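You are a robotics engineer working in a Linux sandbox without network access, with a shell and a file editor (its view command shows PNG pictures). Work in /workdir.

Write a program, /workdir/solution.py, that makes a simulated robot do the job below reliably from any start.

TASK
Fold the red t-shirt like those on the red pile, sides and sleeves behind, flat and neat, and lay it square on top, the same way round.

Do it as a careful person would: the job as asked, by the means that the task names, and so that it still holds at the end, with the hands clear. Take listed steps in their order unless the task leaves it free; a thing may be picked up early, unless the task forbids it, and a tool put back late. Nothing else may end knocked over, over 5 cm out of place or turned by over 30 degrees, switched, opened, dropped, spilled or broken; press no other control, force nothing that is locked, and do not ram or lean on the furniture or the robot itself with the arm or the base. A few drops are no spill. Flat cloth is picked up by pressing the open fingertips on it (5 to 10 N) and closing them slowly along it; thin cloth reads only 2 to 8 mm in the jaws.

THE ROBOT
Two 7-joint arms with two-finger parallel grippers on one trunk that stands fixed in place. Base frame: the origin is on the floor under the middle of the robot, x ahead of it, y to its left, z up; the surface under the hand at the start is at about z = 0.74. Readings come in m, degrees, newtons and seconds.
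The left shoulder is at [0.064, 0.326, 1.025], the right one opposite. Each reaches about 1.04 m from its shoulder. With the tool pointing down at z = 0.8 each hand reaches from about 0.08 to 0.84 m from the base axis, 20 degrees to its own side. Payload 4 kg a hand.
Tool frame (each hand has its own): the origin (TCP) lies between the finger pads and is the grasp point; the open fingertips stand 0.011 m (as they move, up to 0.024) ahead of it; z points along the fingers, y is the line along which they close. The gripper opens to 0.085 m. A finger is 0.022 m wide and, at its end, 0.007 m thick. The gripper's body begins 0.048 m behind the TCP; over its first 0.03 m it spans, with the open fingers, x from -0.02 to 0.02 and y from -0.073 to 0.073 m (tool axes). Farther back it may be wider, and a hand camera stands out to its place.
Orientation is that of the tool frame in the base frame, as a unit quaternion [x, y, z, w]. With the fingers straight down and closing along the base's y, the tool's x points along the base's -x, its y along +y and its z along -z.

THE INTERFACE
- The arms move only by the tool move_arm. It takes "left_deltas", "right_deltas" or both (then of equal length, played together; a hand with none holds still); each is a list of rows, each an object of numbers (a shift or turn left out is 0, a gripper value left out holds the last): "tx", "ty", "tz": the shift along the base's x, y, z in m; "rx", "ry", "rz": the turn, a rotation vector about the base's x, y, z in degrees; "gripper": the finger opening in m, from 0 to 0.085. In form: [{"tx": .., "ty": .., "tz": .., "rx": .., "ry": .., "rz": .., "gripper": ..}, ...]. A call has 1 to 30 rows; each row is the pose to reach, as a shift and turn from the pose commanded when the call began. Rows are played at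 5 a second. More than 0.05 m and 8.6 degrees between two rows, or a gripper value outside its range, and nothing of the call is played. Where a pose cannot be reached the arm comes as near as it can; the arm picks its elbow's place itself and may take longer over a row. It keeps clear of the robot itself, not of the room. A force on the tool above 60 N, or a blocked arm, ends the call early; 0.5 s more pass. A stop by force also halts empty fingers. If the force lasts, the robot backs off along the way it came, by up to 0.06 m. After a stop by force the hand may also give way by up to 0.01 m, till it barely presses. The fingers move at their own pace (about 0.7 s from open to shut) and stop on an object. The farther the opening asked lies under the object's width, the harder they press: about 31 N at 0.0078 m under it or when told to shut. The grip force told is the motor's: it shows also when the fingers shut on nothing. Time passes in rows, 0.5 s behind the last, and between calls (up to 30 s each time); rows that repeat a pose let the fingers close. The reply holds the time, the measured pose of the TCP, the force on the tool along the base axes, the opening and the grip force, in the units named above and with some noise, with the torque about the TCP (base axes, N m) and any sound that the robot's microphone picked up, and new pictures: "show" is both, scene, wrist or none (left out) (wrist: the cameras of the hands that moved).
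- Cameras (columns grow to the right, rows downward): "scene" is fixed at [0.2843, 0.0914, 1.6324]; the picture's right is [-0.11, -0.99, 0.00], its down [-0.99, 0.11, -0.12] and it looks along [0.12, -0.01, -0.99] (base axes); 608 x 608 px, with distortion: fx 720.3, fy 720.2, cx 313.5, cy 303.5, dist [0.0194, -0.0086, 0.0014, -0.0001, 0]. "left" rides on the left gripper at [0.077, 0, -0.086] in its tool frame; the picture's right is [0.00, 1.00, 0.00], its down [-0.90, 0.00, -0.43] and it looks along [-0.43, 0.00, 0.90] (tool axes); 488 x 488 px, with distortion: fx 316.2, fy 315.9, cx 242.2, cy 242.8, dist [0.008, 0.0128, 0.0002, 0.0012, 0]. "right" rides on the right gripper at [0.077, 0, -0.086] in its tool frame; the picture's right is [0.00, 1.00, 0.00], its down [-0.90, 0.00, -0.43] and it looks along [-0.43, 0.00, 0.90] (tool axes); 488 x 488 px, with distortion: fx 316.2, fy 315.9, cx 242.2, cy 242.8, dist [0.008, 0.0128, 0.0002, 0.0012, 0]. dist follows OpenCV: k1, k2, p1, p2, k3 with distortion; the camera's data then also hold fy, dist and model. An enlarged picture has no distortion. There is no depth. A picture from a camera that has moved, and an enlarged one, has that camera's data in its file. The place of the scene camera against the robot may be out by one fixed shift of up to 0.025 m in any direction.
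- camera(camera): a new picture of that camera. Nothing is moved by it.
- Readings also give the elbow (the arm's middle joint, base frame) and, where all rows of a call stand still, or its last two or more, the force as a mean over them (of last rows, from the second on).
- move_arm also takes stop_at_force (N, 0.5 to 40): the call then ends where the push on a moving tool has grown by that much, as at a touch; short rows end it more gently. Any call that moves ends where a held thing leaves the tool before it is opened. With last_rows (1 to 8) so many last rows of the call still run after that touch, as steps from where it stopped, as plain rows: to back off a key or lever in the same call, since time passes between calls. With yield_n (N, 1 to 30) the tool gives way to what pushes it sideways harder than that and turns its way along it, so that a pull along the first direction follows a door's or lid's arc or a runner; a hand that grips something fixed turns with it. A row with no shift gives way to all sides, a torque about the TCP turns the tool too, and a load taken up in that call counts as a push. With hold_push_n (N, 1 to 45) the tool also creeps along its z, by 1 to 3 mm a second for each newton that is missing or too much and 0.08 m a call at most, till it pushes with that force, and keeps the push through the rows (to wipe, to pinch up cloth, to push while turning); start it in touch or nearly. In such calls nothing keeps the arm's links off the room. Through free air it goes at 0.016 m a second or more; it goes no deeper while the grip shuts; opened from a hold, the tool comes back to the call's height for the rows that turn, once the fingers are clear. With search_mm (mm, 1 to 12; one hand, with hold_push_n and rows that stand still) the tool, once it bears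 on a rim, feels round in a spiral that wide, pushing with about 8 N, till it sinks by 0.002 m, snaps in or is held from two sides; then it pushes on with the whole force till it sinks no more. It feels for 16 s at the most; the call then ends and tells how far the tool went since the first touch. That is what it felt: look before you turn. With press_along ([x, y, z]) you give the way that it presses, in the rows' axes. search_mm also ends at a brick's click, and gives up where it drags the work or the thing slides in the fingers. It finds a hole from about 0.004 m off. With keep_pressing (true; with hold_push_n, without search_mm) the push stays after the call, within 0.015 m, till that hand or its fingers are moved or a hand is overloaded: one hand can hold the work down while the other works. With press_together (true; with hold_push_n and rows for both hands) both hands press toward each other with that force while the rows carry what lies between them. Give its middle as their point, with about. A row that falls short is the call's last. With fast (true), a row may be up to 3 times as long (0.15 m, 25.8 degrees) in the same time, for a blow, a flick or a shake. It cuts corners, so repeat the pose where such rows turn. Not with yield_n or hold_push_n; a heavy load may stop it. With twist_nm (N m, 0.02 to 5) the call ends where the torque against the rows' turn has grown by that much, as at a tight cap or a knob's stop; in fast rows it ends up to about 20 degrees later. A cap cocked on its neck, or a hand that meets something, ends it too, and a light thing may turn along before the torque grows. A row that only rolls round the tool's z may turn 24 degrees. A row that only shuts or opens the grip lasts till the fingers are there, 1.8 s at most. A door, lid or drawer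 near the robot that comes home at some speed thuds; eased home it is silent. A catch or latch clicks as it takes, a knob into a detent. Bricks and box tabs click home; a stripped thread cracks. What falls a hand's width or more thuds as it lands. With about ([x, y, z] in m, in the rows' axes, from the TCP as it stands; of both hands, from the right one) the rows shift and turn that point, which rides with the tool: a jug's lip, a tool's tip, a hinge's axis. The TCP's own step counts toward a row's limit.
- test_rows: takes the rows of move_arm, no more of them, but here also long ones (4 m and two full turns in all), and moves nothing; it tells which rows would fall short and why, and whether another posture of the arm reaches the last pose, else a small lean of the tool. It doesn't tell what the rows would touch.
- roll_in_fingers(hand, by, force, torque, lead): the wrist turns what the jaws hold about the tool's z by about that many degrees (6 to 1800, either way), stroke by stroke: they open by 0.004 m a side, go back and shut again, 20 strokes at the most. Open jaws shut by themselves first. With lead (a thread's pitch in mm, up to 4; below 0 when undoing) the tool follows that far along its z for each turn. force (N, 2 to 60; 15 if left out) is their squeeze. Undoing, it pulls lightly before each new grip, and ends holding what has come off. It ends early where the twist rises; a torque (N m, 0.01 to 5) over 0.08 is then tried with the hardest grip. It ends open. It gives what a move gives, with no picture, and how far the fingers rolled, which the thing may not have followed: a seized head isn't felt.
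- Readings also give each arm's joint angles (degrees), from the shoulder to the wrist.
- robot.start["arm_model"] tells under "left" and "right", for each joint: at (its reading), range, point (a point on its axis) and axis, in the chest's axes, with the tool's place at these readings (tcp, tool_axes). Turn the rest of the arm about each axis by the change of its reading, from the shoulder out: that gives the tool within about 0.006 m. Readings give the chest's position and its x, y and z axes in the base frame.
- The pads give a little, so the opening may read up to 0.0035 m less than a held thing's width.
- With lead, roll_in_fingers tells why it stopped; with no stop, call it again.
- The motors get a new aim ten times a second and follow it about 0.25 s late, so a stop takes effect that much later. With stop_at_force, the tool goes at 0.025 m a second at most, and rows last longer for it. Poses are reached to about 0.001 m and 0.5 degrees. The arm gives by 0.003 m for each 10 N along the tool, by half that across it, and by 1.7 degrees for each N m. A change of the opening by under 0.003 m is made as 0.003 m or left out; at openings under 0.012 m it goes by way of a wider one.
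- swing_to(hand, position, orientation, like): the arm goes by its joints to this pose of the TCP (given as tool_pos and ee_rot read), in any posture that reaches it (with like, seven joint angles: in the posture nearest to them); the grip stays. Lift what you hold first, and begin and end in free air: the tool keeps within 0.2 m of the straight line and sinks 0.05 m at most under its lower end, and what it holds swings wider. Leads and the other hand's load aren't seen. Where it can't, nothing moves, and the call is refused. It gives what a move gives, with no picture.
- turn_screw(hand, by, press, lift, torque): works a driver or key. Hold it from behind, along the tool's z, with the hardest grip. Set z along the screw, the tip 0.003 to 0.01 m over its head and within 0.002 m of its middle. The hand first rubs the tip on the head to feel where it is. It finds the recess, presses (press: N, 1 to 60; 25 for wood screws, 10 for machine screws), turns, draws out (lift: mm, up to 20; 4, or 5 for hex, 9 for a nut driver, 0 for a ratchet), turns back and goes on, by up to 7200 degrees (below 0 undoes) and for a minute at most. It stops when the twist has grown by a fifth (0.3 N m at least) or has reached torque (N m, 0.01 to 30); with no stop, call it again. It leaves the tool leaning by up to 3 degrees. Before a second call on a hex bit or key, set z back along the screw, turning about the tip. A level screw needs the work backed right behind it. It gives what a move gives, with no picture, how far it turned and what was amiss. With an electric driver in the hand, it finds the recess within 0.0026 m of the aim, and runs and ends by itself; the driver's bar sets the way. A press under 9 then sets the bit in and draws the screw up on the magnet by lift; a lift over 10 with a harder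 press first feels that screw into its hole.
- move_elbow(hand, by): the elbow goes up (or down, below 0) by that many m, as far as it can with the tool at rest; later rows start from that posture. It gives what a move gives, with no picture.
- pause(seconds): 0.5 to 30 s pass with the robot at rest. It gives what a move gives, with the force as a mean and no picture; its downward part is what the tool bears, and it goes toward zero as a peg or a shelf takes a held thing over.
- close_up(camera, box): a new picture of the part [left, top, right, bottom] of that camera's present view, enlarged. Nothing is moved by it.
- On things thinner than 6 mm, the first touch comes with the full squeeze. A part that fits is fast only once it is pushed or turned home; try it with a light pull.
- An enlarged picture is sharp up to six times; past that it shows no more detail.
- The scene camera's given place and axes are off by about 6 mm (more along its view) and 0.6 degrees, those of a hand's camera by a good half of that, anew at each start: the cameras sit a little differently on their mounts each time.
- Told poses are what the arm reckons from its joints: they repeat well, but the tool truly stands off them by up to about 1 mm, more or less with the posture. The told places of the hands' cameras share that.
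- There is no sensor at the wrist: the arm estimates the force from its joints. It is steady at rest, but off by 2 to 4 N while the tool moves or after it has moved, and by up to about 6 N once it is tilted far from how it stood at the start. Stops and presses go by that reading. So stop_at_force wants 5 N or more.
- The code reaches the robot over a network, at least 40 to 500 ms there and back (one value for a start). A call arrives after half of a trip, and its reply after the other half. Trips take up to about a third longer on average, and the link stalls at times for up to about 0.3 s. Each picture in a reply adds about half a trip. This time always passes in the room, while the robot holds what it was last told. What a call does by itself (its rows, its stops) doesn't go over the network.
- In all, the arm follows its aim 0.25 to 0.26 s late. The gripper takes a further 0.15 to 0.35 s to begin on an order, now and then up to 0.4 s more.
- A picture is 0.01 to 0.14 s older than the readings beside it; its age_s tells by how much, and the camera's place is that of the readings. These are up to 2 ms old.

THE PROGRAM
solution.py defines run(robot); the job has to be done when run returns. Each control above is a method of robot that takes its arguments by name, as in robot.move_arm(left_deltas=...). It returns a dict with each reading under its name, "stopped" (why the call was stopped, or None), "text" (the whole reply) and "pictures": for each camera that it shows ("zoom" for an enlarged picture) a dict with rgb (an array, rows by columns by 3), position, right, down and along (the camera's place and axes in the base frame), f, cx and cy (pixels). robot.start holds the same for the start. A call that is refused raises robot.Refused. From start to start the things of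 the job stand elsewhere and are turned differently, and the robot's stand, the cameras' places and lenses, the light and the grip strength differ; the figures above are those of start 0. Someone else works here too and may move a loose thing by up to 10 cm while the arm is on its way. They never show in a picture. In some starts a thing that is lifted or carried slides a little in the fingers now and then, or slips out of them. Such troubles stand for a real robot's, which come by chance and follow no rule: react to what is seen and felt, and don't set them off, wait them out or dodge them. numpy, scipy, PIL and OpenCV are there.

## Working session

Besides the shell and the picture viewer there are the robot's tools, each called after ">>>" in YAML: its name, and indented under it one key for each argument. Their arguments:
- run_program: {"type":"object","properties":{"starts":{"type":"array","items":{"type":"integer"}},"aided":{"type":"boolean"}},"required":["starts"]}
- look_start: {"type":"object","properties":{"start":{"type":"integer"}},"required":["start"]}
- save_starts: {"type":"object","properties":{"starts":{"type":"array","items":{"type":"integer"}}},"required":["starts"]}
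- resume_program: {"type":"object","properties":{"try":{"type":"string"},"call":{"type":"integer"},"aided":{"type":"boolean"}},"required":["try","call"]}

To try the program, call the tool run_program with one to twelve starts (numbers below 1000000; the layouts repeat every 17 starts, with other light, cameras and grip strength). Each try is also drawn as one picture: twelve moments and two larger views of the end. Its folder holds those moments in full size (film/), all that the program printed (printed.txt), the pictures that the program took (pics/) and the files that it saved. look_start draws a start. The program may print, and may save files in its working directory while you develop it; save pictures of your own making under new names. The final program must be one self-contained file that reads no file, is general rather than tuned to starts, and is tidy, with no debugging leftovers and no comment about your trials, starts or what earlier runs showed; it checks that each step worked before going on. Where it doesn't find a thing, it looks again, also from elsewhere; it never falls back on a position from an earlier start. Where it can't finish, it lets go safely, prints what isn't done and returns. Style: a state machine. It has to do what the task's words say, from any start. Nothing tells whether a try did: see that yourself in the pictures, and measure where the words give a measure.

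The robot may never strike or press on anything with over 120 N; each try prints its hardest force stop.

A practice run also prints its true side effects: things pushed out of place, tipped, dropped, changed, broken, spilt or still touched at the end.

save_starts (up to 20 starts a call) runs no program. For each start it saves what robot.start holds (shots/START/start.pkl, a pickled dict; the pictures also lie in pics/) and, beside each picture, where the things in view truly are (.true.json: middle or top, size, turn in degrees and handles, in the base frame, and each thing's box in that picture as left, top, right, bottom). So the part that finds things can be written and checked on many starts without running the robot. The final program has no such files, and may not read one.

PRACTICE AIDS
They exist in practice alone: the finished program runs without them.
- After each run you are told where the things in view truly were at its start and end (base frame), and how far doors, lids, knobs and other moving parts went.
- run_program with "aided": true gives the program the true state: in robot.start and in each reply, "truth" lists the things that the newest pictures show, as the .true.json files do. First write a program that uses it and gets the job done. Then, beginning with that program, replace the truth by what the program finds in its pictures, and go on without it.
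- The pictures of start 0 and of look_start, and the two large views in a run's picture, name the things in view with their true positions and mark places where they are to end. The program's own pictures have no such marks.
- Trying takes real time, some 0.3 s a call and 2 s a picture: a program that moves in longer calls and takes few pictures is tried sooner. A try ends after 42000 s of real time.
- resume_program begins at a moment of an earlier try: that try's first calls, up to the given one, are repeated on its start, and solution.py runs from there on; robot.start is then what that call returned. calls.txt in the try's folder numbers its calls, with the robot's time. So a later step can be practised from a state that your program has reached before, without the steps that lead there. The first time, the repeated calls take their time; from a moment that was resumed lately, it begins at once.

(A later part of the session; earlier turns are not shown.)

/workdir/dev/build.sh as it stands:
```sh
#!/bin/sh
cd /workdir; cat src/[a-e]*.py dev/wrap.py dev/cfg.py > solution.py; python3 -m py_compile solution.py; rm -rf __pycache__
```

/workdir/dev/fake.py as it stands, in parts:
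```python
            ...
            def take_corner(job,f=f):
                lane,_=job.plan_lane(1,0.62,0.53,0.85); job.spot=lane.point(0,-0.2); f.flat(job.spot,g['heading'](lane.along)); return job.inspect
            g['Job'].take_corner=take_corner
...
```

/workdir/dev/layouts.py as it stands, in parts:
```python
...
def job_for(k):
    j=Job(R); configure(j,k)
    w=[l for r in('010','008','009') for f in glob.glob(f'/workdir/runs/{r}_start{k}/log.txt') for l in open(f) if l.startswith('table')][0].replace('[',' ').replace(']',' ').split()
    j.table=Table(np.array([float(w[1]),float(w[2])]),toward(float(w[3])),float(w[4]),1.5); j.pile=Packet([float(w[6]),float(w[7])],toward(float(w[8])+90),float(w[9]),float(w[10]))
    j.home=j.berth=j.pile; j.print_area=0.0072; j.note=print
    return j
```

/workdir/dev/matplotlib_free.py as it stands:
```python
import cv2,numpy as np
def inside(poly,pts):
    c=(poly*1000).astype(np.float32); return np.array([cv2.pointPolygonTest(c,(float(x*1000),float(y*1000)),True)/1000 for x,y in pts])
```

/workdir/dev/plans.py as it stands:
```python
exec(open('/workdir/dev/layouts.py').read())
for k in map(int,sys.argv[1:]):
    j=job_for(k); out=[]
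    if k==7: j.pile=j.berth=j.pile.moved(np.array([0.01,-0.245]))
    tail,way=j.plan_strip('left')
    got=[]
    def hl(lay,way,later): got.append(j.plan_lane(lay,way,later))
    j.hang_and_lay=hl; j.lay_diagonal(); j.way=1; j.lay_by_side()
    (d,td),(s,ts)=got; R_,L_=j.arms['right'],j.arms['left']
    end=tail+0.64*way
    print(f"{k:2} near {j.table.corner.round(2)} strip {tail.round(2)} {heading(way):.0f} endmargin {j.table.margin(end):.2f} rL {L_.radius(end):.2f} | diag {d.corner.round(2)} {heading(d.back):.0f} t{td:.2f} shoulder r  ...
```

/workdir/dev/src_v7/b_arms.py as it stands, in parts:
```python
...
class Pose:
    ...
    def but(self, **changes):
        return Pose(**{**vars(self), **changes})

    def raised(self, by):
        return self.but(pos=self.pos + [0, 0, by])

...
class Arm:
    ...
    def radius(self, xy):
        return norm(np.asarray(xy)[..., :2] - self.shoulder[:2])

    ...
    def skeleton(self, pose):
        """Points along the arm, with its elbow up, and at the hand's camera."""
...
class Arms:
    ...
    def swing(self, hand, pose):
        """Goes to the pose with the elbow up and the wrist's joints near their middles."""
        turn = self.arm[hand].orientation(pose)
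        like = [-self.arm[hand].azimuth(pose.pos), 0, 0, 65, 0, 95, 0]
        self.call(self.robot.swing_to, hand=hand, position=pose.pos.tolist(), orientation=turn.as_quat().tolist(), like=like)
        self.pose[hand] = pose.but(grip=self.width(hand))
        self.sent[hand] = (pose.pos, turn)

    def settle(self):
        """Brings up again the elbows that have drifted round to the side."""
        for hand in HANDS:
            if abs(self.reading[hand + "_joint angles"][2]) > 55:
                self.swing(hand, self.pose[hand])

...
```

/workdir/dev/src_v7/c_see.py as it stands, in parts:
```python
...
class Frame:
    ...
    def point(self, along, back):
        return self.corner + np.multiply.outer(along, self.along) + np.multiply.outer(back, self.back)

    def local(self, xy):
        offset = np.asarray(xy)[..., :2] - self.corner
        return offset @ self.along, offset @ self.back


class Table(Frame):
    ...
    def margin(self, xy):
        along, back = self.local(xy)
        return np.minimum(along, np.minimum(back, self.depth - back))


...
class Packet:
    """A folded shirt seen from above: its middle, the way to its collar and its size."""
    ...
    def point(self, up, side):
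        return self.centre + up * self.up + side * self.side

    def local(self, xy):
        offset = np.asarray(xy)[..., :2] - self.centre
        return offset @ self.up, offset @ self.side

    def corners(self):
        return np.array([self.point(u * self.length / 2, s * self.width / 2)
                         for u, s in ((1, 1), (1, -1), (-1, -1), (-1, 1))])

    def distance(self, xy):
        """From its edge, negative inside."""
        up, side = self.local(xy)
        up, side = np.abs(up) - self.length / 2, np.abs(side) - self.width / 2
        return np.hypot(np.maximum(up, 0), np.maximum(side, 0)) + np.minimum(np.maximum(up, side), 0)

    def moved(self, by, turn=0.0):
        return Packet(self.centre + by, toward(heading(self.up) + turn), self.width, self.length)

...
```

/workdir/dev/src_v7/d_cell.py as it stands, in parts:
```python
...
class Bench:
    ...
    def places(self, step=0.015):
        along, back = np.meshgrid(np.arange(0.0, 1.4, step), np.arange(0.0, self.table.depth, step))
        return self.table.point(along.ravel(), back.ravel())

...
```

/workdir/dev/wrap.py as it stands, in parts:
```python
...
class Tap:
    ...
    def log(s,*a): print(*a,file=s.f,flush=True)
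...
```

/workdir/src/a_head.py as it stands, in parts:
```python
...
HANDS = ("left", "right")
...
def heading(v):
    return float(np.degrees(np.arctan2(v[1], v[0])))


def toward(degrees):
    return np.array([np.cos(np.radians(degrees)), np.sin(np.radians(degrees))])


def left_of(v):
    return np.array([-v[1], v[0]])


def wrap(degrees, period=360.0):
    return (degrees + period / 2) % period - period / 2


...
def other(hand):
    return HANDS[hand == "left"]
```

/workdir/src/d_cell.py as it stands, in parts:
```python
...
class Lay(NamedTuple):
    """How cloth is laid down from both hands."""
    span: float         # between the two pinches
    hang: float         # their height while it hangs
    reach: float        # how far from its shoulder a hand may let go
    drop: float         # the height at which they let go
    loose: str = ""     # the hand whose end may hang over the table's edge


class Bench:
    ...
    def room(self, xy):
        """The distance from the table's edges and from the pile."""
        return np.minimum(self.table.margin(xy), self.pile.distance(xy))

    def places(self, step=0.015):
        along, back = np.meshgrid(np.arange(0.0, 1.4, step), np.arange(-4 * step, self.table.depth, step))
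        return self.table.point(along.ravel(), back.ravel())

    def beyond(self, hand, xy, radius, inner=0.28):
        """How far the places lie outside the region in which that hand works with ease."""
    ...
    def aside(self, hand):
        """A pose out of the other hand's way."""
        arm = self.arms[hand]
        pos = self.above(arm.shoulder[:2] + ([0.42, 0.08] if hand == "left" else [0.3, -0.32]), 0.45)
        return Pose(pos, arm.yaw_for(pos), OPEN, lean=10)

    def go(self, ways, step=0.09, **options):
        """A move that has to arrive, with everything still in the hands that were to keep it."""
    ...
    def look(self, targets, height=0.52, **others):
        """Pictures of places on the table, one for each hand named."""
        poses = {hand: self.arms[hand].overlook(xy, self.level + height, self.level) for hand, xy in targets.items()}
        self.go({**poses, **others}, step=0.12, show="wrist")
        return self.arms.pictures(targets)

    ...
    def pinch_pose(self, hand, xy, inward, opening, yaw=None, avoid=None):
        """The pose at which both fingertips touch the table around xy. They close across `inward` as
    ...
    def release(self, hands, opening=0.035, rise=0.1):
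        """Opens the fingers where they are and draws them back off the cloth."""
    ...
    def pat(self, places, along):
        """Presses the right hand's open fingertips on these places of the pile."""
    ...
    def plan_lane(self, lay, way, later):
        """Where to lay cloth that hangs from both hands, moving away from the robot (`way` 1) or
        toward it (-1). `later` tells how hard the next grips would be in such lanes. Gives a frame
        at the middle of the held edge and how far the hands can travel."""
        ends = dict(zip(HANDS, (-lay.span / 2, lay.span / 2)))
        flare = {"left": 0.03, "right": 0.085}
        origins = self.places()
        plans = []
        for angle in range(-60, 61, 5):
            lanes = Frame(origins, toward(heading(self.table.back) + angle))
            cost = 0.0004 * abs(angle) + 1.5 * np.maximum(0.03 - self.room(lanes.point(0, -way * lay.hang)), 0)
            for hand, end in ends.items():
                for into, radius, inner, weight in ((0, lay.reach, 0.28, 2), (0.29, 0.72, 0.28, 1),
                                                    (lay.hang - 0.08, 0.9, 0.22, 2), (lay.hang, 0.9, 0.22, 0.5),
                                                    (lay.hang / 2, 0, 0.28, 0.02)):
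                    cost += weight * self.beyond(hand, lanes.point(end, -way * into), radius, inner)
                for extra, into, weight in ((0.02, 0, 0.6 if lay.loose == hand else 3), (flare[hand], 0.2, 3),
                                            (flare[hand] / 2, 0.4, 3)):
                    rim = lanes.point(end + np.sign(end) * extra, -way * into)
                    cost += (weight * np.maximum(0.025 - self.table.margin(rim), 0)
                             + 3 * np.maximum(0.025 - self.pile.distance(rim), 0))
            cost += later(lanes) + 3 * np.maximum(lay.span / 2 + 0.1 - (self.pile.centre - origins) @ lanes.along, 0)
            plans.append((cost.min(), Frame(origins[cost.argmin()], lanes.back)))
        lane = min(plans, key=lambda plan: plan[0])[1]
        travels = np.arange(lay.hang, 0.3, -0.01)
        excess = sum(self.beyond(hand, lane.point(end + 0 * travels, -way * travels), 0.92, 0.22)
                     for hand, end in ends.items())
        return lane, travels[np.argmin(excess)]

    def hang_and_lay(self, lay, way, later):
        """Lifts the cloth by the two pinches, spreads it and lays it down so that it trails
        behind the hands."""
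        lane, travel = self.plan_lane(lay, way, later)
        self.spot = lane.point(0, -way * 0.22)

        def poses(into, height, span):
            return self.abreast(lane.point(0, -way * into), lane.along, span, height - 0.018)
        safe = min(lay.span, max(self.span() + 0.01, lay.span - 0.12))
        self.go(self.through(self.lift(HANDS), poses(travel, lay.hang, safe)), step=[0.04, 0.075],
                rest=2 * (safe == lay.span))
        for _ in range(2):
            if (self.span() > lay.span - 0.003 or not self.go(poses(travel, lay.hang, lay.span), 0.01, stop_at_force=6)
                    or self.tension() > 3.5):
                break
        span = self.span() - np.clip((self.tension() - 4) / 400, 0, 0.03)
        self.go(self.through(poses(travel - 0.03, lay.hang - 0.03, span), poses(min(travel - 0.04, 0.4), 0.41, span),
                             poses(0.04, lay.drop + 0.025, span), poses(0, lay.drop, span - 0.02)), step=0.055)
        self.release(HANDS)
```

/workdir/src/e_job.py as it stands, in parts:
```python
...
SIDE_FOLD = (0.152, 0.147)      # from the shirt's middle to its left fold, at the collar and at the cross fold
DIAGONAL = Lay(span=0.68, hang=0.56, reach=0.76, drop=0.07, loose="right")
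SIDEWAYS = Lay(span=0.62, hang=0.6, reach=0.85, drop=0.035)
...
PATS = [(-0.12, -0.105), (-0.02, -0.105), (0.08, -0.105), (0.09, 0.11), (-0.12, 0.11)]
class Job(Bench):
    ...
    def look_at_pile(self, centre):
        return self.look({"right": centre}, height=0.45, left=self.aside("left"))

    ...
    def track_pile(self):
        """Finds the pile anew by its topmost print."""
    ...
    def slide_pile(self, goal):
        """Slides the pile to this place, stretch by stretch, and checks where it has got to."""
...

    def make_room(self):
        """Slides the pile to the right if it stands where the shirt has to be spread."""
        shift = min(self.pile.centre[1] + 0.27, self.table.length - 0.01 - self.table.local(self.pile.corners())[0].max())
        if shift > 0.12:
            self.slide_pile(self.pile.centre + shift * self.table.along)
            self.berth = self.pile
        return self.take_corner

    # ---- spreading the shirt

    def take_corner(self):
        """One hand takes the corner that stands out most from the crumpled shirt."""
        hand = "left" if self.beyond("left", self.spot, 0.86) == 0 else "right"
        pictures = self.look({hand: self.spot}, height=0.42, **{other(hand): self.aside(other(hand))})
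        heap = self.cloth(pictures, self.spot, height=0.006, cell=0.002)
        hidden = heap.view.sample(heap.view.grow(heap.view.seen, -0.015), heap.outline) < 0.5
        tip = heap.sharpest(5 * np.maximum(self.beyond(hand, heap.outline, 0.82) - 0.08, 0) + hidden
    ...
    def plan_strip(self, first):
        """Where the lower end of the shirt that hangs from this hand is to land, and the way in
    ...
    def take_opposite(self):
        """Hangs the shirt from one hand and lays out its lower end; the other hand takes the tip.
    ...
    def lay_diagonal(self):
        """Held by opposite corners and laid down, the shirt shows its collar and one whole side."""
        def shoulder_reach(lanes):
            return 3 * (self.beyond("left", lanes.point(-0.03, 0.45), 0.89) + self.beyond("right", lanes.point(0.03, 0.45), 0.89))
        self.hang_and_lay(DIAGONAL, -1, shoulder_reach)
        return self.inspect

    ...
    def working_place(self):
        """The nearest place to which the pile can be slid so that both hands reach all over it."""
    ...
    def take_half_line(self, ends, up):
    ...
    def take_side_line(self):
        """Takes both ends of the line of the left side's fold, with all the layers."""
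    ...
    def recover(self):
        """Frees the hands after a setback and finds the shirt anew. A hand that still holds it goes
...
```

```bash
cd /workdir; python3 - <<'E'
import cv2,numpy as np,glob
ims=[]
for k in (2,4,8,12,15,13):
    f=sorted(glob.glob(f'runs/009_start{k}/film.png')+glob.glob(f'runs/01*_start{k}/film.png'))[-1]
    fs=sorted(glob.glob(f.replace('film.png','film/*')))
    im=cv2.imread(fs[0]); print(k,fs[0],im.shape); im=cv2.resize(im,(500,int(500*im.shape[0]/im.shape[1]))); cv2.putText(im,str(k),(5,25),0,.8,(0,255,255),2); ims.append(im)
cv2.imwrite('o.png',np.vstack([np.hstack(ims[:3]),np.hstack(ims[3:])]))
E
grep -v '^      T' runs/015_start15/log.txt | cut -c1-210
```

```text
2 runs/016_start2/film/00_0s.png (400, 640, 3)
4 runs/017_start4/film/00_0s.png (400, 640, 3)
8 runs/016_start8/film/00_0s.png (400, 640, 3)
12 runs/016_start12/film/00_0s.png (400, 640, 3)
15 runs/015_start15/film/00_0s.png (400, 640, 3)
13 runs/015_start13/film/00_0s.png (400, 640, 3)
== survey
1 7.8s/14 swin0 l[0.3992,0.3596,1.3005] w85.3 F[1.5,2.0,0.2] g0 J[-7,-6,-2,68,0,98,6] 
2 15.9s/29 swin0 r[0.4002,-0.3603,1.2999] w85.3 F[-1.0,-2.0,-1.3] g0 J[-4,-6,1,68,0,98,5] 
3 16.8s/32 move1 l[0.3795,0.3598,1.3006] w85.3 F[3.9,0.2,0.3] g0 J[-7,-4,-2,64,0,106,6] r[0.3801,-0.3598,1.2997] w85.3 F[-0.7,-0.8,0.1] g0 J[-4,-4,1,64,0,106,5] 
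4 18.7s/37 move3 l[0.6201,0.3601,1.2995] w85.3 F[-0.9,0.3,0.5] g0 J[-5,13,-2,54,1,78,2] r[0.6199,-0.3603,1.3005] w85.3 F[-0.3,-2.2,-1.2] g0 J[0,13,6,55,-2,78,4] 
5 21.6s/42 move5 r[0.3007,-0.7542,1.2598] w85.3 F[-1.9,-2.0,-0.6] g0 J[-45,21,32,43,-14,107,8] 
6 23.9s/48 move2 l[0.4803,0.4096,1.1897] w85.3 F[1.5,1.9,-1.1] g0 J[-10,9,1,72,0,90,1] r[0.2559,-0.7427,1.1902] w85.3 F[0.1,-2.3,-0.5] g0 J[-41,14,33,67,-9,92,8] 
table [0.781 0.142] -44.5 0.768 pile [ 0.26  -0.743] -122.4 0.268 0.349 print 0.0072 len 1.41
== make_room
   lane (1, 0.62, 0.6, 0.85) [ 0.881 -0.335] 0 travel 0.6
== side
7 27.3s/56 move5 l[0.4868,-0.0941,1.221] w85.3 F[1.4,0.6,0.8] g0 J[40,36,-19,26,14,103,-4] r[0.5329,-0.5373,1.22] w85.3 F[-1.2,-2.5,-1.8] g0 J[-16,24,16,45,-8,102,4] 
   hover left 0 [-0.  0.]
   hover right 0 [-0.  0.]
8 30.2s/79 move5 l[0.5292,-0.0394,0.8316] w20.0 F[1.0,0.8,1.2] g0 J[26,53,-26,69,23,63,36] r[0.5345,-0.6372,0.8318] w20.4 F[-0.3,-1.9,-1.2] g0 J[-19,48,27,78,-23,59,-40] 
   lane (1, 0.62, 0.6, 0.85) [ 0.881 -0.335] 0 travel 0.6
9 33.8s/110 move9 l[0.2739,-0.0277,1.3858] w20.0 F[0.3,0.8,0.7] g0 J[35,8,-34,40,8,106,27] r[0.2797,-0.6389,1.3864] w20.4 F[-0.8,-1.8,-0.4] g0 J[-22,0,34,47,0,105,-34] 
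10 35.5s/115 move1F l[0.2732,-0.0219,1.388] w20.0 F[3.0,-0.6,-0.1] g0 J[34,7,-34,40,8,106,27] r[0.2772,-0.6429,1.3882] w20.4 F[-1.0,-1.1,-2.0] g0 J[-22,0,35,46,-1,106,-33] 
   tension -0.2 span 0.621
11 39.8s/124 move17 l[0.8683,-0.0303,0.8222] w20.0 F[-0.2,1.4,0.0] g0 J[20,76,-24,26,27,47,58] r[0.8745,-0.6299,0.8225] w20.4 F[-1.9,-1.1,-0.9] g0 J[-15,74,28,26,-31,53,-62] 
12 43.0s/130 move6 l[0.8422,-0.0191,0.9114] w34.9 F[1.1,1.1,1.8] g0 J[19,68,-24,27,26,57,58] r[0.8511,-0.624,0.9165] w35.1 F[-0.6,-2.0,-0.2] g0 J[-15,66,28,27,-29,62,-61] 
== half
13 45.9s/138 move5 l[0.6865,-0.1183,1.2249] w85.3 F[-0.2,-0.3,1.8] g0 J[33,43,-11,24,9,73,-2] r[0.6105,-0.568,1.2205] w85.3 F[-1.1,-2.7,-0.5] g0 J[-17,34,21,30,-14,102,5] 
14 48.6s/145 move3 l[0.615,-0.0193,1.2205] w85.3 F[-0.3,1.2,-1.0] g0 J[30,38,-10,24,8,95,-2] r[0.4369,-0.3672,1.222] w85.3 F[-0.6,-2.5,-1.4] g0 J[6,2,13,72,-1,95,1] 
   half plan 0.861
SETBACK the cloth lies out of reach
15 52.8s/153 swin0 l[0.4802,0.4095,1.1903] w85.3 F[2.2,0.8,1.1] g0 J[-6,9,6,71,-1,90,1] 
16 56.0s/161 swin0 r[0.3602,-0.6493,1.19] w85.3 F[1.6,-2.9,-1.7] g0 J[-10,12,50,71,-12,92,10] 
piece [ 0.596 -0.454] 56 work [ 0.674 -0.322]
== zlay
17 58.8s/168 move5 l[0.6858,-0.1187,1.2217] w85.3 F[0.1,-0.1,-0.6] g0 J[33,42,-10,25,9,73,-2] r[0.6103,-0.5667,1.2197] w85.3 F[-1.6,-2.1,-1.7] g0 J[-12,34,37,31,-26,102,8] 
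18 61.4s/175 move3 l[0.615,-0.0188,1.2179] w85.3 F[2.6,0.1,1.3] g0 J[29,37,-10,27,8,93,-2] r[0.4368,-0.3681,1.2207] w85.3 F[-0.7,-3.2,-0.1] g0 J[25,2,33,73,-2,95,2] 
   hover left 9 [ -4. -10.]
   hover right 0 [-0. -0.]
19 65.1s/182 move8 l[0.6191,-0.1429,0.8278] w20.0 F[2.2,0.7,0.7] g0 J[37,70,8,26,-18,81,-99] r[0.4777,-0.3652,0.8309] w20.0 F[-0.3,-2.0,0.3] g0 J[8,32,19,109,-15,41,77] 
20 70.7s/192 move18 l[0.849,-0.1934,1.2984] w20.0 F[-2.2,-1.4,2.7] g0 J[34,52,1,26,-3,21,-22] r[0.5999,-0.1215,1.3128] w20.0 F[-0.9,-1.4,-2.9] g0 J[45,13,34,58,-12,72,-33] 
21 74.6s/202 move11 l[0.6705,-0.4765,1.0891] w20.0 F[-1.9,-1.5,1.3] g0 J[53,69,3,27,-8,4,-38] r[0.4272,-0.4063,1.1107] w20.0 F[0.5,-2.1,-1.5] g0 J[14,8,31,86,-5,86,-1] 
22 79.3s/212 move14 l[0.8005,-0.2753,0.8361] w20.0 F[-0.4,0.5,0.0] g0 J[39,78,-1,26,1,24,-11] r[0.594,-0.1326,0.8391] w20.0 F[-0.4,-2.0,-2.6] g0 J[8,38,-17,121,-26,-20,-26] 
23 81.5s/218 move6 l[0.767,-0.2449,0.9197] w45.2 F[1.3,-0.1,0.6] g0 J[39,69,0,26,1,43,-12] r[0.5615,-0.143,0.9322] w45.2 F[-0.7,-1.3,-3.2] g0 J[16,20,-5,122,-34,-3,-23] 
== back
24 86.5s/229 move7 l[0.4807,0.4086,1.1948] w85.3 F[0.0,-1.0,0.7] g0 J[-2,9,11,71,-2,91,2] r[0.2605,-0.7428,1.1887] w85.3 F[-0.1,-2.9,0.4] g0 J[-21,20,69,67,-22,95,19] 
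   pile [ 0.261 -0.744] -122.3
```

View /workdir/o.png

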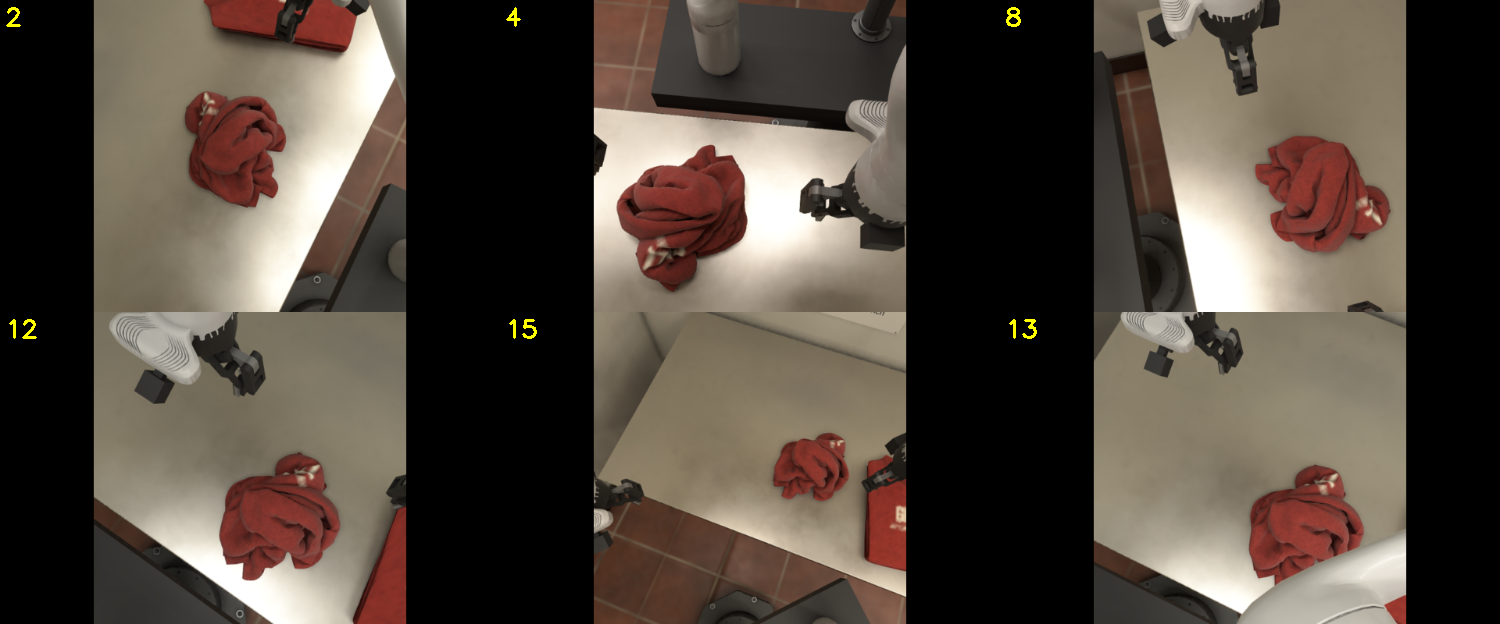

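```bash
cd /workdir; python3 - <<'E'
p='src/d_cell.py'; s=open(p).read()
def rep(a,b,cnt=1):
    global s
    assert s.count(a)>=1,a
    s=s.replace(a,b,cnt)
rep('''                for extra, into, weight in ((0.02, 0, 0.6 if lay.loose == hand else 3), (flare[hand], 0.2, 3),
                                            (flare[hand] / 2, 0.4, 3)):
                    rim = lanes.point(end + np.sign(end) * extra, -way * into)
                    cost += (weight * np.maximum(0.025 - self.table.margin(rim), 0)
                             + 3 * np.maximum(0.025 - self.pile.distance(rim), 0))
''','''                for extra, into in ((0.02, 0), (flare[hand], 0.2), (flare[hand] / 2, 0.4)):
                    cost += 3 * np.maximum(0.025 - self.room(lanes.point(end + np.sign(end) * extra, -way * into)), 0)
''')
rep('''    loose: str = ""     # the hand whose end may hang over the table's edge
''','')
rep("np.arange(-4 * step, self.table.depth, step))","np.arange(0.0, self.table.depth, step))")
rep("def hang_and_lay(self, lay, way, later):","def hang_and_lay(self, lay, way, later=lambda lanes: 0):")
open(p,'w').write(s)
p='src/e_job.py'; s=open(p).read()
rep(', loose="right")',')')
rep('''        def shoulder_reach(lanes):
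            return 3 * (self.beyond("left", lanes.point(-0.03, 0.45), 0.89) + self.beyond("right", lanes.point(0.03, 0.45), 0.89))
        self.hang_and_lay(DIAGONAL, -1, shoulder_reach)
''','''        self.hang_and_lay(DIAGONAL, -1)
''')
old=s[s.index("    def make_room("):s.index("    # ---- spreading")]
new='''    def make_room(self):
        """Slides the pile to the right if the right hand would not reach a shirt that is spread beside it."""
        along = self.table.local(self.pile.corners())[0]
        shifts = np.arange(0, max(self.table.length - 0.01 - along.max(), 0.01), 0.01)
        shoulders = self.table.point(along.min() + shifts - 0.36, 0.47)
        shift = shifts[np.argmin(np.maximum(self.arms["right"].radius(shoulders), 0.91))]
        if shift > 0.06:
            self.slide_pile(self.pile.centre + shift * self.table.along)
        self.berth = self.pile
        return self.take_corner

'''
s=s.replace(old,new)
open(p,'w').write(s)
E
sh dev/build.sh; python3 - <<'E'
s=open('/workdir/dev/plans.py').read()
s=s.replace("    if k==7: j.pile=j.berth=j.pile.moved(np.array([0.01,-0.245]))\n","""    def sl(goal,j=j): print('   slide',(goal-j.pile.centre).round(2)); j.pile=j.pile.moved(goal-j.pile.centre)
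    j.slide_pile=sl; j.make_room()
""").replace("def hl(lay,way,later)","def hl(lay,way,later=lambda l:0)")
open('/workdir/dev/plans.py','w').write(s)
E
python3 dev/plans.py 0 1 2 3 4 5 6 7 8 9 10 11 12 13 14 15 16
```

```text
 0 near [0.21 0.69] strip [ 0.45 -0.03] 90 endmargin 0.08 rL 0.48 | diag [0.28 0.2 ] -0 t0.56 shoulder r 0.84 Rend margin 0.08 x 0.28 | side [0.85 0.18] 5 t0.57 rR 0.84 | work [-0.    0.04]
   slide [-0.   -0.18]
 1 near [0.36 0.75] strip [ 0.51 -0.07] 90 endmargin 0.15 rL 0.51 | diag [0.39 0.24] -0 t0.55 shoulder r 0.95 Rend margin 0.03 x 0.39 | side [0.85 0.2 ] 5 t0.58 rR 0.85 | work [-0.03  0.13]
 2 near [0.26 0.25] strip [ 0.41 -0.25] 60 endmargin -0.06 rL 0.67 | diag [ 0.29 -0.19] 0 t0.56 shoulder r 0.69 Rend margin 0.03 x 0.29 | side [ 0.83 -0.1 ] 15 t0.55 rR 0.85 | work [-0.04  0.42]
 3 near [0.21 0.6 ] strip [ 0.45 -0.02] 90 endmargin -0.03 rL 0.49 | diag [0.3  0.18] 4 t0.55 shoulder r 0.86 Rend margin 0.12 x 0.32 | side [0.85 0.17] 4 t0.57 rR 0.84 | work [-0.01  0.04]
 4 near [0.2 0.3] strip [ 0.37 -0.26] 90 endmargin -0.09 rL 0.31 | diag [ 0.32 -0.12] 0 t0.55 shoulder r 0.74 Rend margin 0.12 x 0.33 | side [ 0.8  -0.04] 16 t0.52 rR 0.82 | work [-0.    0.34]
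 5 near [0.21 0.7 ] strip [0.39 0.08] 105 endmargin -0.00 rL 0.41 | diag [0.3  0.28] 5 t0.55 shoulder r 0.93 Rend margin 0.12 x 0.33 | side [0.84 0.28] 5 t0.60 rR 0.86 | work [0. 0.]
 6 near [0.31 0.72] strip [ 0.46 -0.03] 90 endmargin 0.11 rL 0.49 | diag [0.34 0.32] 0 t0.56 shoulder r 0.95 Rend margin 0.03 x 0.34 | side [0.85 0.24] 5 t0.60 rR 0.85 | work [-0.01  0.04]
   slide [ 0.   -0.24]
 7 near [0.25 1.05] strip [0.39 0.06] 90 endmargin 0.14 rL 0.49 | diag [0.28 0.34] 0 t0.56 shoulder r 0.93 Rend margin 0.03 x 0.28 | side [0.85 0.3 ] 5 t0.60 rR 0.88 | work [0. 0.]
 8 near [0.25 0.55] strip [ 0.45 -0.02] 90 endmargin -0.07 rL 0.49 | diag [0.36 0.16] 0 t0.56 shoulder r 0.88 Rend margin 0.10 x 0.36 | side [0.87 0.18] 5 t0.59 rR 0.86 | work [-0.01  0.06]
 9 near [0.26 0.56] strip [ 0.45 -0.16] 90 endmargin 0.08 rL 0.42 | diag [0.31 0.14] -0 t0.56 shoulder r 0.83 Rend margin 0.06 x 0.31 | side [0.87 0.15] 5 t0.58 rR 0.85 | work [-0.02  0.16]
10 near [0.36 0.45] strip [ 0.51 -0.18] 90 endmargin -0.01 rL 0.46 | diag [ 0.39 -0.  ] 0 t0.56 shoulder r 0.83 Rend margin 0.03 x 0.39 | side [0.87 0.07] 0 t0.59 rR 0.81 | work [-0.04  0.39]
11 near [0.21 0.7 ] strip [0.34 0.07] 75 endmargin 0.01 rL 0.57 | diag [0.33 0.31] 0 t0.55 shoulder r 0.94 Rend margin 0.12 x 0.33 | side [0.84 0.29] 5 t0.60 rR 0.87 | work [0. 0.]
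12 near [0.21 0.49] strip [ 0.45 -0.09] 90 endmargin -0.06 rL 0.44 | diag [0.33 0.1 ] 0 t0.55 shoulder r 0.83 Rend margin 0.12 x 0.33 | side [0.87 0.1 ] 0 t0.60 rR 0.82 | work [-0.    0.14]
13 near [0.22 0.4 ] strip [ 0.44 -0.2 ] 90 endmargin -0.04 rL 0.40 | diag [0.34 0.01] -0 t0.53 shoulder r 0.79 Rend margin 0.12 x 0.34 | side [0.85 0.04] 4 t0.54 rR 0.82 | work [-0.03  0.17]
14 near [0.3  0.49] strip [ 0.45 -0.15] 90 endmargin 0.01 rL 0.42 | diag [0.36 0.1 ] -5 t0.56 shoulder r 0.83 Rend margin 0.03 x 0.33 | side [0.87 0.13] 5 t0.57 rR 0.85 | work [-0.01  0.15]
15 near [0.78 0.14] strip [ 0.53 -0.35] 60 endmargin -0.09 rL 0.80 | diag [ 0.42 -0.26] -15 t0.40 shoulder r 0.79 Rend margin 0.21 x 0.34 | side [ 0.88 -0.34] 0 t0.60 rR 0.88 | work [0.3  0.36]
16 near [0.36 0.65] strip [ 0.5  -0.06] 90 endmargin 0.06 rL 0.51 | diag [0.39 0.17] -0 t0.56 shoulder r 0.90 Rend margin 0.03 x 0.38 | side [0.87 0.15] 5 t0.57 rR 0.85 | work [-0.03  0.15]
```

```bash
cd /workdir; python3 - <<'E'
p='src/d_cell.py'; s=open(p).read()
s=s.replace("def hang_and_lay(self, lay, way, later=lambda lanes: 0):","def hang_and_lay(self, lay, way, later):")
open(p,'w').write(s)
p='src/e_job.py'; s=open(p).read()
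s=s.replace('''        self.hang_and_lay(DIAGONAL, -1)
''','''        def shoulder_reach(lanes):
            return 3 * (self.beyond("left", lanes.point(-0.03, 0.45), 0.89) + self.beyond("right", lanes.point(0.03, 0.45), 0.89))
        self.hang_and_lay(DIAGONAL, -1, shoulder_reach)
''')
open(p,'w').write(s)
E
sh dev/build.sh; python3 dev/plans.py 1 5 6 7 11 16 | cut -c1-170; python3 - <<'E'
exec(open('/workdir/dev/layouts.py').read())
j=job_for(1)
for r in np.arange(0.88,1.0,0.01):
    xy=j.arms['right'].shoulder[:2]+r*toward(38)
    try: p=j.pinch_pose('right',xy,toward(133),0.05); print(round(r,2),p.tilt.round(),round(wrap(p.yaw-133,180)))
    except Setback as e: print(r,e)
E
```

```text
   slide [-0.   -0.18]
 1 near [0.36 0.75] strip [ 0.51 -0.07] 90 endmargin 0.15 rL 0.51 | diag [0.37 0.2 ] -5 t0.56 shoulder r 0.89 Rend margin -0.02 x 0.34 | side [0.85 0.2 ] 5 t0.58 rR 0.85 
 5 near [0.21 0.7 ] strip [0.39 0.08] 105 endmargin -0.00 rL 0.41 | diag [0.27 0.31] -0 t0.56 shoulder r 0.90 Rend margin 0.06 x 0.27 | side [0.84 0.28] 5 t0.60 rR 0.86 |
 6 near [0.31 0.72] strip [ 0.46 -0.03] 90 endmargin 0.11 rL 0.49 | diag [0.34 0.26] -5 t0.56 shoulder r 0.89 Rend margin -0.00 x 0.31 | side [0.85 0.24] 5 t0.60 rR 0.85 
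   slide [ 0.   -0.24]
 7 near [0.25 1.05] strip [0.39 0.06] 90 endmargin 0.14 rL 0.49 | diag [0.28 0.33] 0 t0.56 shoulder r 0.92 Rend margin 0.03 x 0.28 | side [0.85 0.3 ] 5 t0.60 rR 0.88 | wo
11 near [0.21 0.7 ] strip [0.34 0.07] 75 endmargin 0.01 rL 0.57 | diag [0.27 0.31] 0 t0.56 shoulder r 0.90 Rend margin 0.06 x 0.27 | side [0.84 0.29] 5 t0.60 rR 0.87 | wo
16 near [0.36 0.65] strip [ 0.5  -0.06] 90 endmargin 0.06 rL 0.51 | diag [0.39 0.17] -0 t0.56 shoulder r 0.90 Rend margin 0.03 x 0.38 | side [0.87 0.15] 5 t0.57 rR 0.85 |
0.88 [43.  3.] 51
0.89 [44.  5.] 54
0.9 [44.  8.] 57
0.91 [45. 10.] 60
0.92 [45. 13.] 63
0.93 [46. 16.] 66
0.94 [44. 21.] 72
0.95 [41. 28.] 81
0.9600000000000001 the cloth lies out of reach
0.9700000000000001 the cloth lies out of reach
0.9800000000000001 the cloth lies out of reach
0.9900000000000001 the cloth lies out of reach
```

```bash
cd /workdir; sed -i 's/radius(shoulders), 0.91))/radius(shoulders), 0.895))/' src/e_job.py; cat > dev/cfg_dry.py <<'E'
def configure(job,k): pass
def dry(job,tap):
    arms=job.arms
    def attempt(name,f):
        tap.log('==',name)
        try: f()
        except Setback as e:
            tap.log('SETBACK',e); print(name,e)
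            for h in HANDS: arms.swing(h,job.aside(h))
    heap=job.spot.copy(); level=job.level
    def hover(places,thick=0,least=0):
        poses={}
        for hand in sorted(places,key=lambda h:-arms[h].radius(places[h][0])):
            beside=poses if len(places)==2 else arms.pose
            avoid=arms[other(hand)].skeleton(beside[other(hand)]) if other(hand) in beside else None
            pose=job.pinch_pose(hand,*places[hand],avoid=avoid)
            job.twist[hand]=pose.yaw-heading(places[hand][1]); poses[hand]=pose.raised(0.1).but(grip=0.02)
            tap.log('   hover',hand,round(wrap(job.twist[hand],180)),pose.tilt.round())
        job.go(poses)
    job.pinch=hover
    def up(f,by):
        job.level=level+by
        try: f()
        finally: job.level=level
    def strip():
        job.take_corner(); tail,way=job.plan_strip(job.first)
        class B:
            def tip(s,w): return tail+0.02*way,way,False
        keep=job.cloth; job.cloth=lambda *a,**k:B()
        try: job.take_opposite()
        finally: job.cloth=keep
        up(job.lay_diagonal,0.04)
    attempt('strip',strip)
    def views():
        for back in (0.16,-0.16):
            m=job.spot+back*job.table.back; job.look({'left':m-0.2*job.table.along,'right':m+0.2*job.table.along},0.48)
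        arms.settle()
    def side():
        views(); c=job.spot; l,r=c-0.33*job.table.along-0.2*job.table.back,c+0.03*job.table.along+0.23*job.table.back
        hover({'left':(l,r-l,0.05),'right':(r,l-r,0.05)}); job.way=1
        up(job.lay_by_side,0.07)
    attempt('side',side)
    c=job.spot+0.02*job.table.back; job.spot=c
    def half():
        views()
        b=toward(heading(job.table.back)+8)
        job.take_half_line([c+0.228*b,c-0.228*b],-left_of(b))
        up(job.fold_in_half,0.09)
    attempt('half',half)
    goal=job.working_place()
    real=job.pile
    def zlay():
        p=job.piece; job.pile=goal; views()
        class S:
            def edge(s,line,way): return line+(0.15 if way@p.back>0 else 0.185)*way
        job.measure_half=lambda:(S(),Packet(p.point(0,0.17),p.back,0.278,0.368))
        job.take_side_line()
        up(job.lay_on_pile,0.04)
        job.look({"right": job.pile.point(-0.03, -0.05)}, height=0.45)
        def pats():
            job.release(['left'],0.045); job.go({'left':job.aside('left')}); job.pat([job.pile.point(*p) for p in PATS],job.pile.up)
        up(pats,0.06)
        arms.settle(); job.look_at_pile(job.pile.point(-0.02,0))
    attempt('zlay',zlay)
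    job.pile=real
    def back():
        job.track_pile(); job.slide_pile(job.home.centre)
    attempt('back',back)
    def rec():
        job.failed=job.lay_by_side; job.home=job.berth=job.pile; tap.log('   recover ->',job.recover().__name__,job.spot.round(3),heap.round(3))
    attempt('rec',rec)
SPECIAL={'take_corner':dry}; FILM=False
E
cp dev/cfg_main.py dev/cfg.py; sh dev/build.sh; sed -i "s/lane,_=job.plan_lane(1,0.62,0.53,0.85)/lane,_=job.plan_lane(g['SIDEWAYS'],1,lambda l:0)/" dev/fake.py; time FLAT=1 OMP_NUM_THREADS=1 python3 dev/fake.py 5; grep -E '^==|SETB|judge|GIVE|END|Error' /tmp/fake_start5/log.txt | cut -c1-200 | head -60
```

```text
5 done 119
== survey
== make_room
== take_corner
== inspect
== fold_in_half
== fetch_pile
== take_side_line
== lay_on_pile
== check_packet
   judge [0.    0.051] [ 0.014 -0.004  0.001] (array([-0.01821445,  0.02188571]), 0.06666055951892247, 0.06)
== take_again
== lay_on_pile
== check_packet
   judge [0.    0.024] [-0.005 -0.004  0.001] (array([-0.0221971 , -0.00028385]), -8.892743787193737, 0.06)
== smooth
== check_pile
   judge [0.    0.024] [-0.004 -0.005  0.001] (array([-0.02140936, -0.00248187]), -9.136805010896424, 0.06)
== return_pile
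END None
real	0m11.546s
user	0m11.029s
sys	0m0.356s
```

```bash
cd /workdir; cp dev/cfg_dry.py dev/cfg.py; sh dev/build.sh; OMP_NUM_THREADS=1 python3 dev/fake.py 5; grep -E '^==|SETB|judge|GIVE|END|Error|recover' /tmp/fake_start5/log.txt | cut -c1-200 | head -30
```

```text
5 done 162
== survey
== make_room
== strip
== side
== half
== zlay
== back
== rec
   recover -> inspect [0.499 0.146] [0.497 0.15 ]
END None
```

>>> run_program:
  starts: [1,2,3,4,5,6,7,10,11,13,14,16]
  aided: true

```text
start 1: the program ran to its end; ended at 168 s after 50 calls; force stops 0; side effects: none; picture: runs/019_start1/film.png
truly, at the start (base frame, m): red t-shirt middle [0.609, 0.198, 0.781], its own corners (two of the hem, then the upper outer ends) [[0.485, 0.27, 0.742], [0.613, 0.217, 0.741], [0.508, 0.141, 0.743], [0.558, 0.29, 0.741]], the middle of its top edge [0.744, 0.159, 0.749], 13% lying open; folded red t-shirt middle [0.704, -0.206, 0.769], turned -108.0 degrees
truly, at the end (base frame, m): red t-shirt middle [0.609, 0.198, 0.781], its own corners (two of the hem, then the upper outer ends) [[0.485, 0.27, 0.742], [0.613, 0.217, 0.741], [0.508, 0.141, 0.743], [0.558, 0.29, 0.741]], the middle of its top edge [0.744, 0.159, 0.749], 13% lying open
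zlay a hand fell short

start 2: the program ran to its end; ended at 204 s after 62 calls; force stops 0; side effects: none; picture: runs/019_start2/film.png
truly, at the start (base frame, m): red t-shirt middle [0.509, -0.376, 0.781], its own corners (two of the hem, then the upper outer ends) [[0.381, -0.311, 0.742], [0.512, -0.357, 0.741], [0.412, -0.439, 0.743], [0.452, -0.287, 0.741]], the middle of its top edge [0.646, -0.407, 0.749], 13% lying open; folded red t-shirt middle [0.589, -0.77, 0.769], turned -73.0 degrees; folded red t-shirt middle [0.593, -0.776, 0.749], turned -75.0 degrees
truly, at the end (base frame, m): red t-shirt middle [0.509, -0.376, 0.781], its own corners (two of the hem, then the upper outer ends) [[0.381, -0.311, 0.742], [0.512, -0.357, 0.741], [0.412, -0.439, 0.743], [0.452, -0.287, 0.741]], the middle of its top edge [0.646, -0.407, 0.749], 13% lying open

start 3: the program ran to its end; ended at 173 s after 60 calls; force stops 0; side effects: none; picture: runs/019_start3/film.png
truly, at the start (base frame, m): red t-shirt middle [0.41, 0.039, 0.781], its own corners (two of the hem, then the upper outer ends) [[0.268, 0.024, 0.742], [0.403, 0.056, 0.741], [0.363, -0.066, 0.743], [0.315, 0.083, 0.741]], the middle of its top edge [0.543, 0.087, 0.749], 13% lying open; folded red t-shirt middle [0.536, -0.39, 0.769], turned -96.0 degrees; folded red t-shirt middle [0.54, -0.403, 0.749], turned -99.0 degrees
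truly, at the end (base frame, m): red t-shirt middle [0.412, 0.039, 0.78], its own corners (two of the hem, then the upper outer ends) [[0.268, 0.024, 0.742], [0.403, 0.056, 0.741], [0.364, -0.067, 0.744], [0.315, 0.083, 0.741]], the middle of its top edge [0.543, 0.087, 0.75], 13% lying open

start 4: the program ran to its end; ended at 171 s after 61 calls; force stops 0; side effects: none; picture: runs/019_start4/film.png
truly, at the start (base frame, m): red t-shirt middle [0.413, -0.352, 0.781], its own corners (two of the hem, then the upper outer ends) [[0.275, -0.313, 0.742], [0.412, -0.333, 0.741], [0.33, -0.433, 0.743], [0.34, -0.276, 0.741]], the middle of its top edge [0.554, -0.356, 0.749], 13% lying open; folded red t-shirt middle [0.491, -0.733, 0.769], turned -97.0 degrees; folded red t-shirt middle [0.494, -0.744, 0.749], turned -100.0 degrees
truly, at the end (base frame, m): red t-shirt middle [0.413, -0.352, 0.781], its own corners (two of the hem, then the upper outer ends) [[0.275, -0.313, 0.742], [0.412, -0.333, 0.741], [0.33, -0.433, 0.743], [0.34, -0.276, 0.741]], the middle of its top edge [0.554, -0.356, 0.749], 13% lying open

start 5: the program ran to its end; ended at 180 s after 61 calls; force stops 0; side effects: none; picture: runs/019_start5/film.png
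truly, at the start (base frame, m): red t-shirt middle [0.486, 0.143, 0.781], its own corners (two of the hem, then the upper outer ends) [[0.352, 0.193, 0.742], [0.487, 0.162, 0.741], [0.397, 0.07, 0.743], [0.421, 0.225, 0.741]], the middle of its top edge [0.626, 0.127, 0.749], 13% lying open; folded red t-shirt middle [0.488, -0.279, 0.769], turned -97.0 degrees; folded red t-shirt middle [0.491, -0.291, 0.749], turned -100.0 degrees
truly, at the end (base frame, m): red t-shirt middle [0.486, 0.143, 0.781], its own corners (two of the hem, then the upper outer ends) [[0.352, 0.193, 0.742], [0.487, 0.162, 0.741], [0.397, 0.07, 0.743], [0.421, 0.225, 0.741]], the middle of its top edge [0.626, 0.127, 0.749], 13% lying open

start 6: the program ran to its end; ended at 174 s after 60 calls; force stops 0; side effects: none; picture: runs/019_start6/film.png
truly, at the start (base frame, m): red t-shirt middle [0.549, 0.065, 0.781], its own corners (two of the hem, then the upper outer ends) [[0.42, 0.127, 0.742], [0.552, 0.084, 0.741], [0.453, 0.0, 0.743], [0.491, 0.153, 0.741]], the middle of its top edge [0.687, 0.037, 0.749], 13% lying open; folded red t-shirt middle [0.657, -0.333, 0.769], turned -110.0 degrees; folded red t-shirt middle [0.656, -0.333, 0.749], turned -112.0 degrees
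truly, at the end (base frame, m): red t-shirt middle [0.549, 0.065, 0.781], its own corners (two of the hem, then the upper outer ends) [[0.42, 0.127, 0.742], [0.552, 0.084, 0.741], [0.453, 0.0, 0.743], [0.491, 0.153, 0.741]], the middle of its top edge [0.687, 0.037, 0.749], 13% lying open

start 7: the program ran to its end; ended at 194 s after 66 calls; force stops 0; side effects: none; picture: runs/019_start7/film.png
truly, at the start (base frame, m): red t-shirt middle [0.56, 0.465, 0.781], its own corners (two of the hem, then the upper outer ends) [[0.44, 0.544, 0.742], [0.565, 0.483, 0.741], [0.456, 0.414, 0.743], [0.514, 0.56, 0.741]], the middle of its top edge [0.693, 0.419, 0.749], 13% lying open; folded red t-shirt middle [0.525, -0.012, 0.769], turned -68.0 degrees; folded red t-shirt middle [0.529, -0.024, 0.749], turned -71.0 degrees
truly, at the end (base frame, m): red t-shirt middle [0.56, 0.465, 0.781], its own corners (two of the hem, then the upper outer ends) [[0.44, 0.544, 0.742], [0.565, 0.483, 0.741], [0.456, 0.414, 0.743], [0.514, 0.56, 0.741]], the middle of its top edge [0.693, 0.419, 0.749], 13% lying open

start 10: the program ran to its end; ended at 173 s after 61 calls; force stops 0; side effects: none; picture: runs/019_start10/film.png
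truly, at the start (base frame, m): red t-shirt middle [0.592, -0.201, 0.781], its own corners (two of the hem, then the upper outer ends) [[0.475, -0.118, 0.742], [0.598, -0.183, 0.741], [0.487, -0.249, 0.743], [0.55, -0.104, 0.741]], the middle of its top edge [0.724, -0.252, 0.749], 13% lying open
truly, at the end (base frame, m): red t-shirt middle [0.592, -0.201, 0.781], its own corners (two of the hem, then the upper outer ends) [[0.475, -0.118, 0.742], [0.598, -0.183, 0.741], [0.487, -0.249, 0.743], [0.55, -0.104, 0.741]], the middle of its top edge [0.724, -0.252, 0.749], 13% lying open

start 11: the program ran to its end; ended at 172 s after 61 calls; force stops 0; side effects: none; picture: runs/019_start11/film.png
truly, at the start (base frame, m): red t-shirt middle [0.451, 0.17, 0.781], its own corners (two of the hem, then the upper outer ends) [[0.335, 0.254, 0.742], [0.457, 0.188, 0.741], [0.346, 0.123, 0.743], [0.409, 0.267, 0.741]], the middle of its top edge [0.583, 0.119, 0.749], 13% lying open; folded red t-shirt middle [0.488, -0.253, 0.769], turned -106.0 degrees; folded red t-shirt middle [0.488, -0.254, 0.749], turned -108.0 degrees
truly, at the end (base frame, m): red t-shirt middle [0.451, 0.171, 0.781], its own corners (two of the hem, then the upper outer ends) [[0.335, 0.254, 0.742], [0.457, 0.188, 0.741], [0.346, 0.123, 0.743], [0.409, 0.267, 0.741]], the middle of its top edge [0.583, 0.119, 0.749], 13% lying open

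start 13: the program ran to its end; ended at 173 s after 60 calls; force stops 0; side effects: none; picture: runs/019_start13/film.png
truly, at the start (base frame, m): red t-shirt middle [0.424, -0.223, 0.781], its own corners (two of the hem, then the upper outer ends) [[0.28, -0.219, 0.742], [0.418, -0.205, 0.741], [0.362, -0.321, 0.743], [0.335, -0.166, 0.741]], the middle of its top edge [0.561, -0.193, 0.749], 13% lying open; folded red t-shirt middle [0.497, -0.558, 0.769], turned -96.0 degrees; folded red t-shirt middle [0.501, -0.572, 0.749], turned -98.0 degrees
truly, at the end (base frame, m): red t-shirt middle [0.424, -0.223, 0.781], its own corners (two of the hem, then the upper outer ends) [[0.28, -0.219, 0.742], [0.419, -0.205, 0.741], [0.362, -0.321, 0.743], [0.335, -0.166, 0.741]], the middle of its top edge [0.561, -0.193, 0.749], 13% lying open

start 14: the program ran to its end; ended at 167 s after 60 calls; force stops 0; side effects: none; picture: runs/019_start14/film.png
truly, at the start (base frame, m): red t-shirt middle [0.59, -0.126, 0.781], its own corners (two of the hem, then the upper outer ends) [[0.447, -0.117, 0.742], [0.586, -0.108, 0.741], [0.526, -0.222, 0.743], [0.504, -0.066, 0.741]], the middle of its top edge [0.729, -0.101, 0.749], 13% lying open
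truly, at the end (base frame, m): red t-shirt middle [0.588, -0.127, 0.779], its own corners (two of the hem, then the upper outer ends) [[0.447, -0.117, 0.742], [0.586, -0.108, 0.741], [0.526, -0.222, 0.742], [0.504, -0.066, 0.741]], the middle of its top edge [0.729, -0.101, 0.749], 13% lying open

start 16: the program ran to its end; ended at 172 s after 60 calls; force stops 0; side effects: none; picture: runs/019_start16/film.png
truly, at the start (base frame, m): red t-shirt middle [0.575, 0.111, 0.781], its own corners (two of the hem, then the upper outer ends) [[0.437, 0.149, 0.742], [0.574, 0.13, 0.741], [0.492, 0.03, 0.743], [0.502, 0.187, 0.741]], the middle of its top edge [0.716, 0.107, 0.749], 13% lying open
truly, at the end (base frame, m): red t-shirt middle [0.575, 0.111, 0.781], its own corners (two of the hem, then the upper outer ends) [[0.437, 0.149, 0.742], [0.574, 0.13, 0.741], [0.492, 0.03, 0.743], [0.502, 0.187, 0.741]], the middle of its top edge [0.716, 0.107, 0.749], 13% lying open
```

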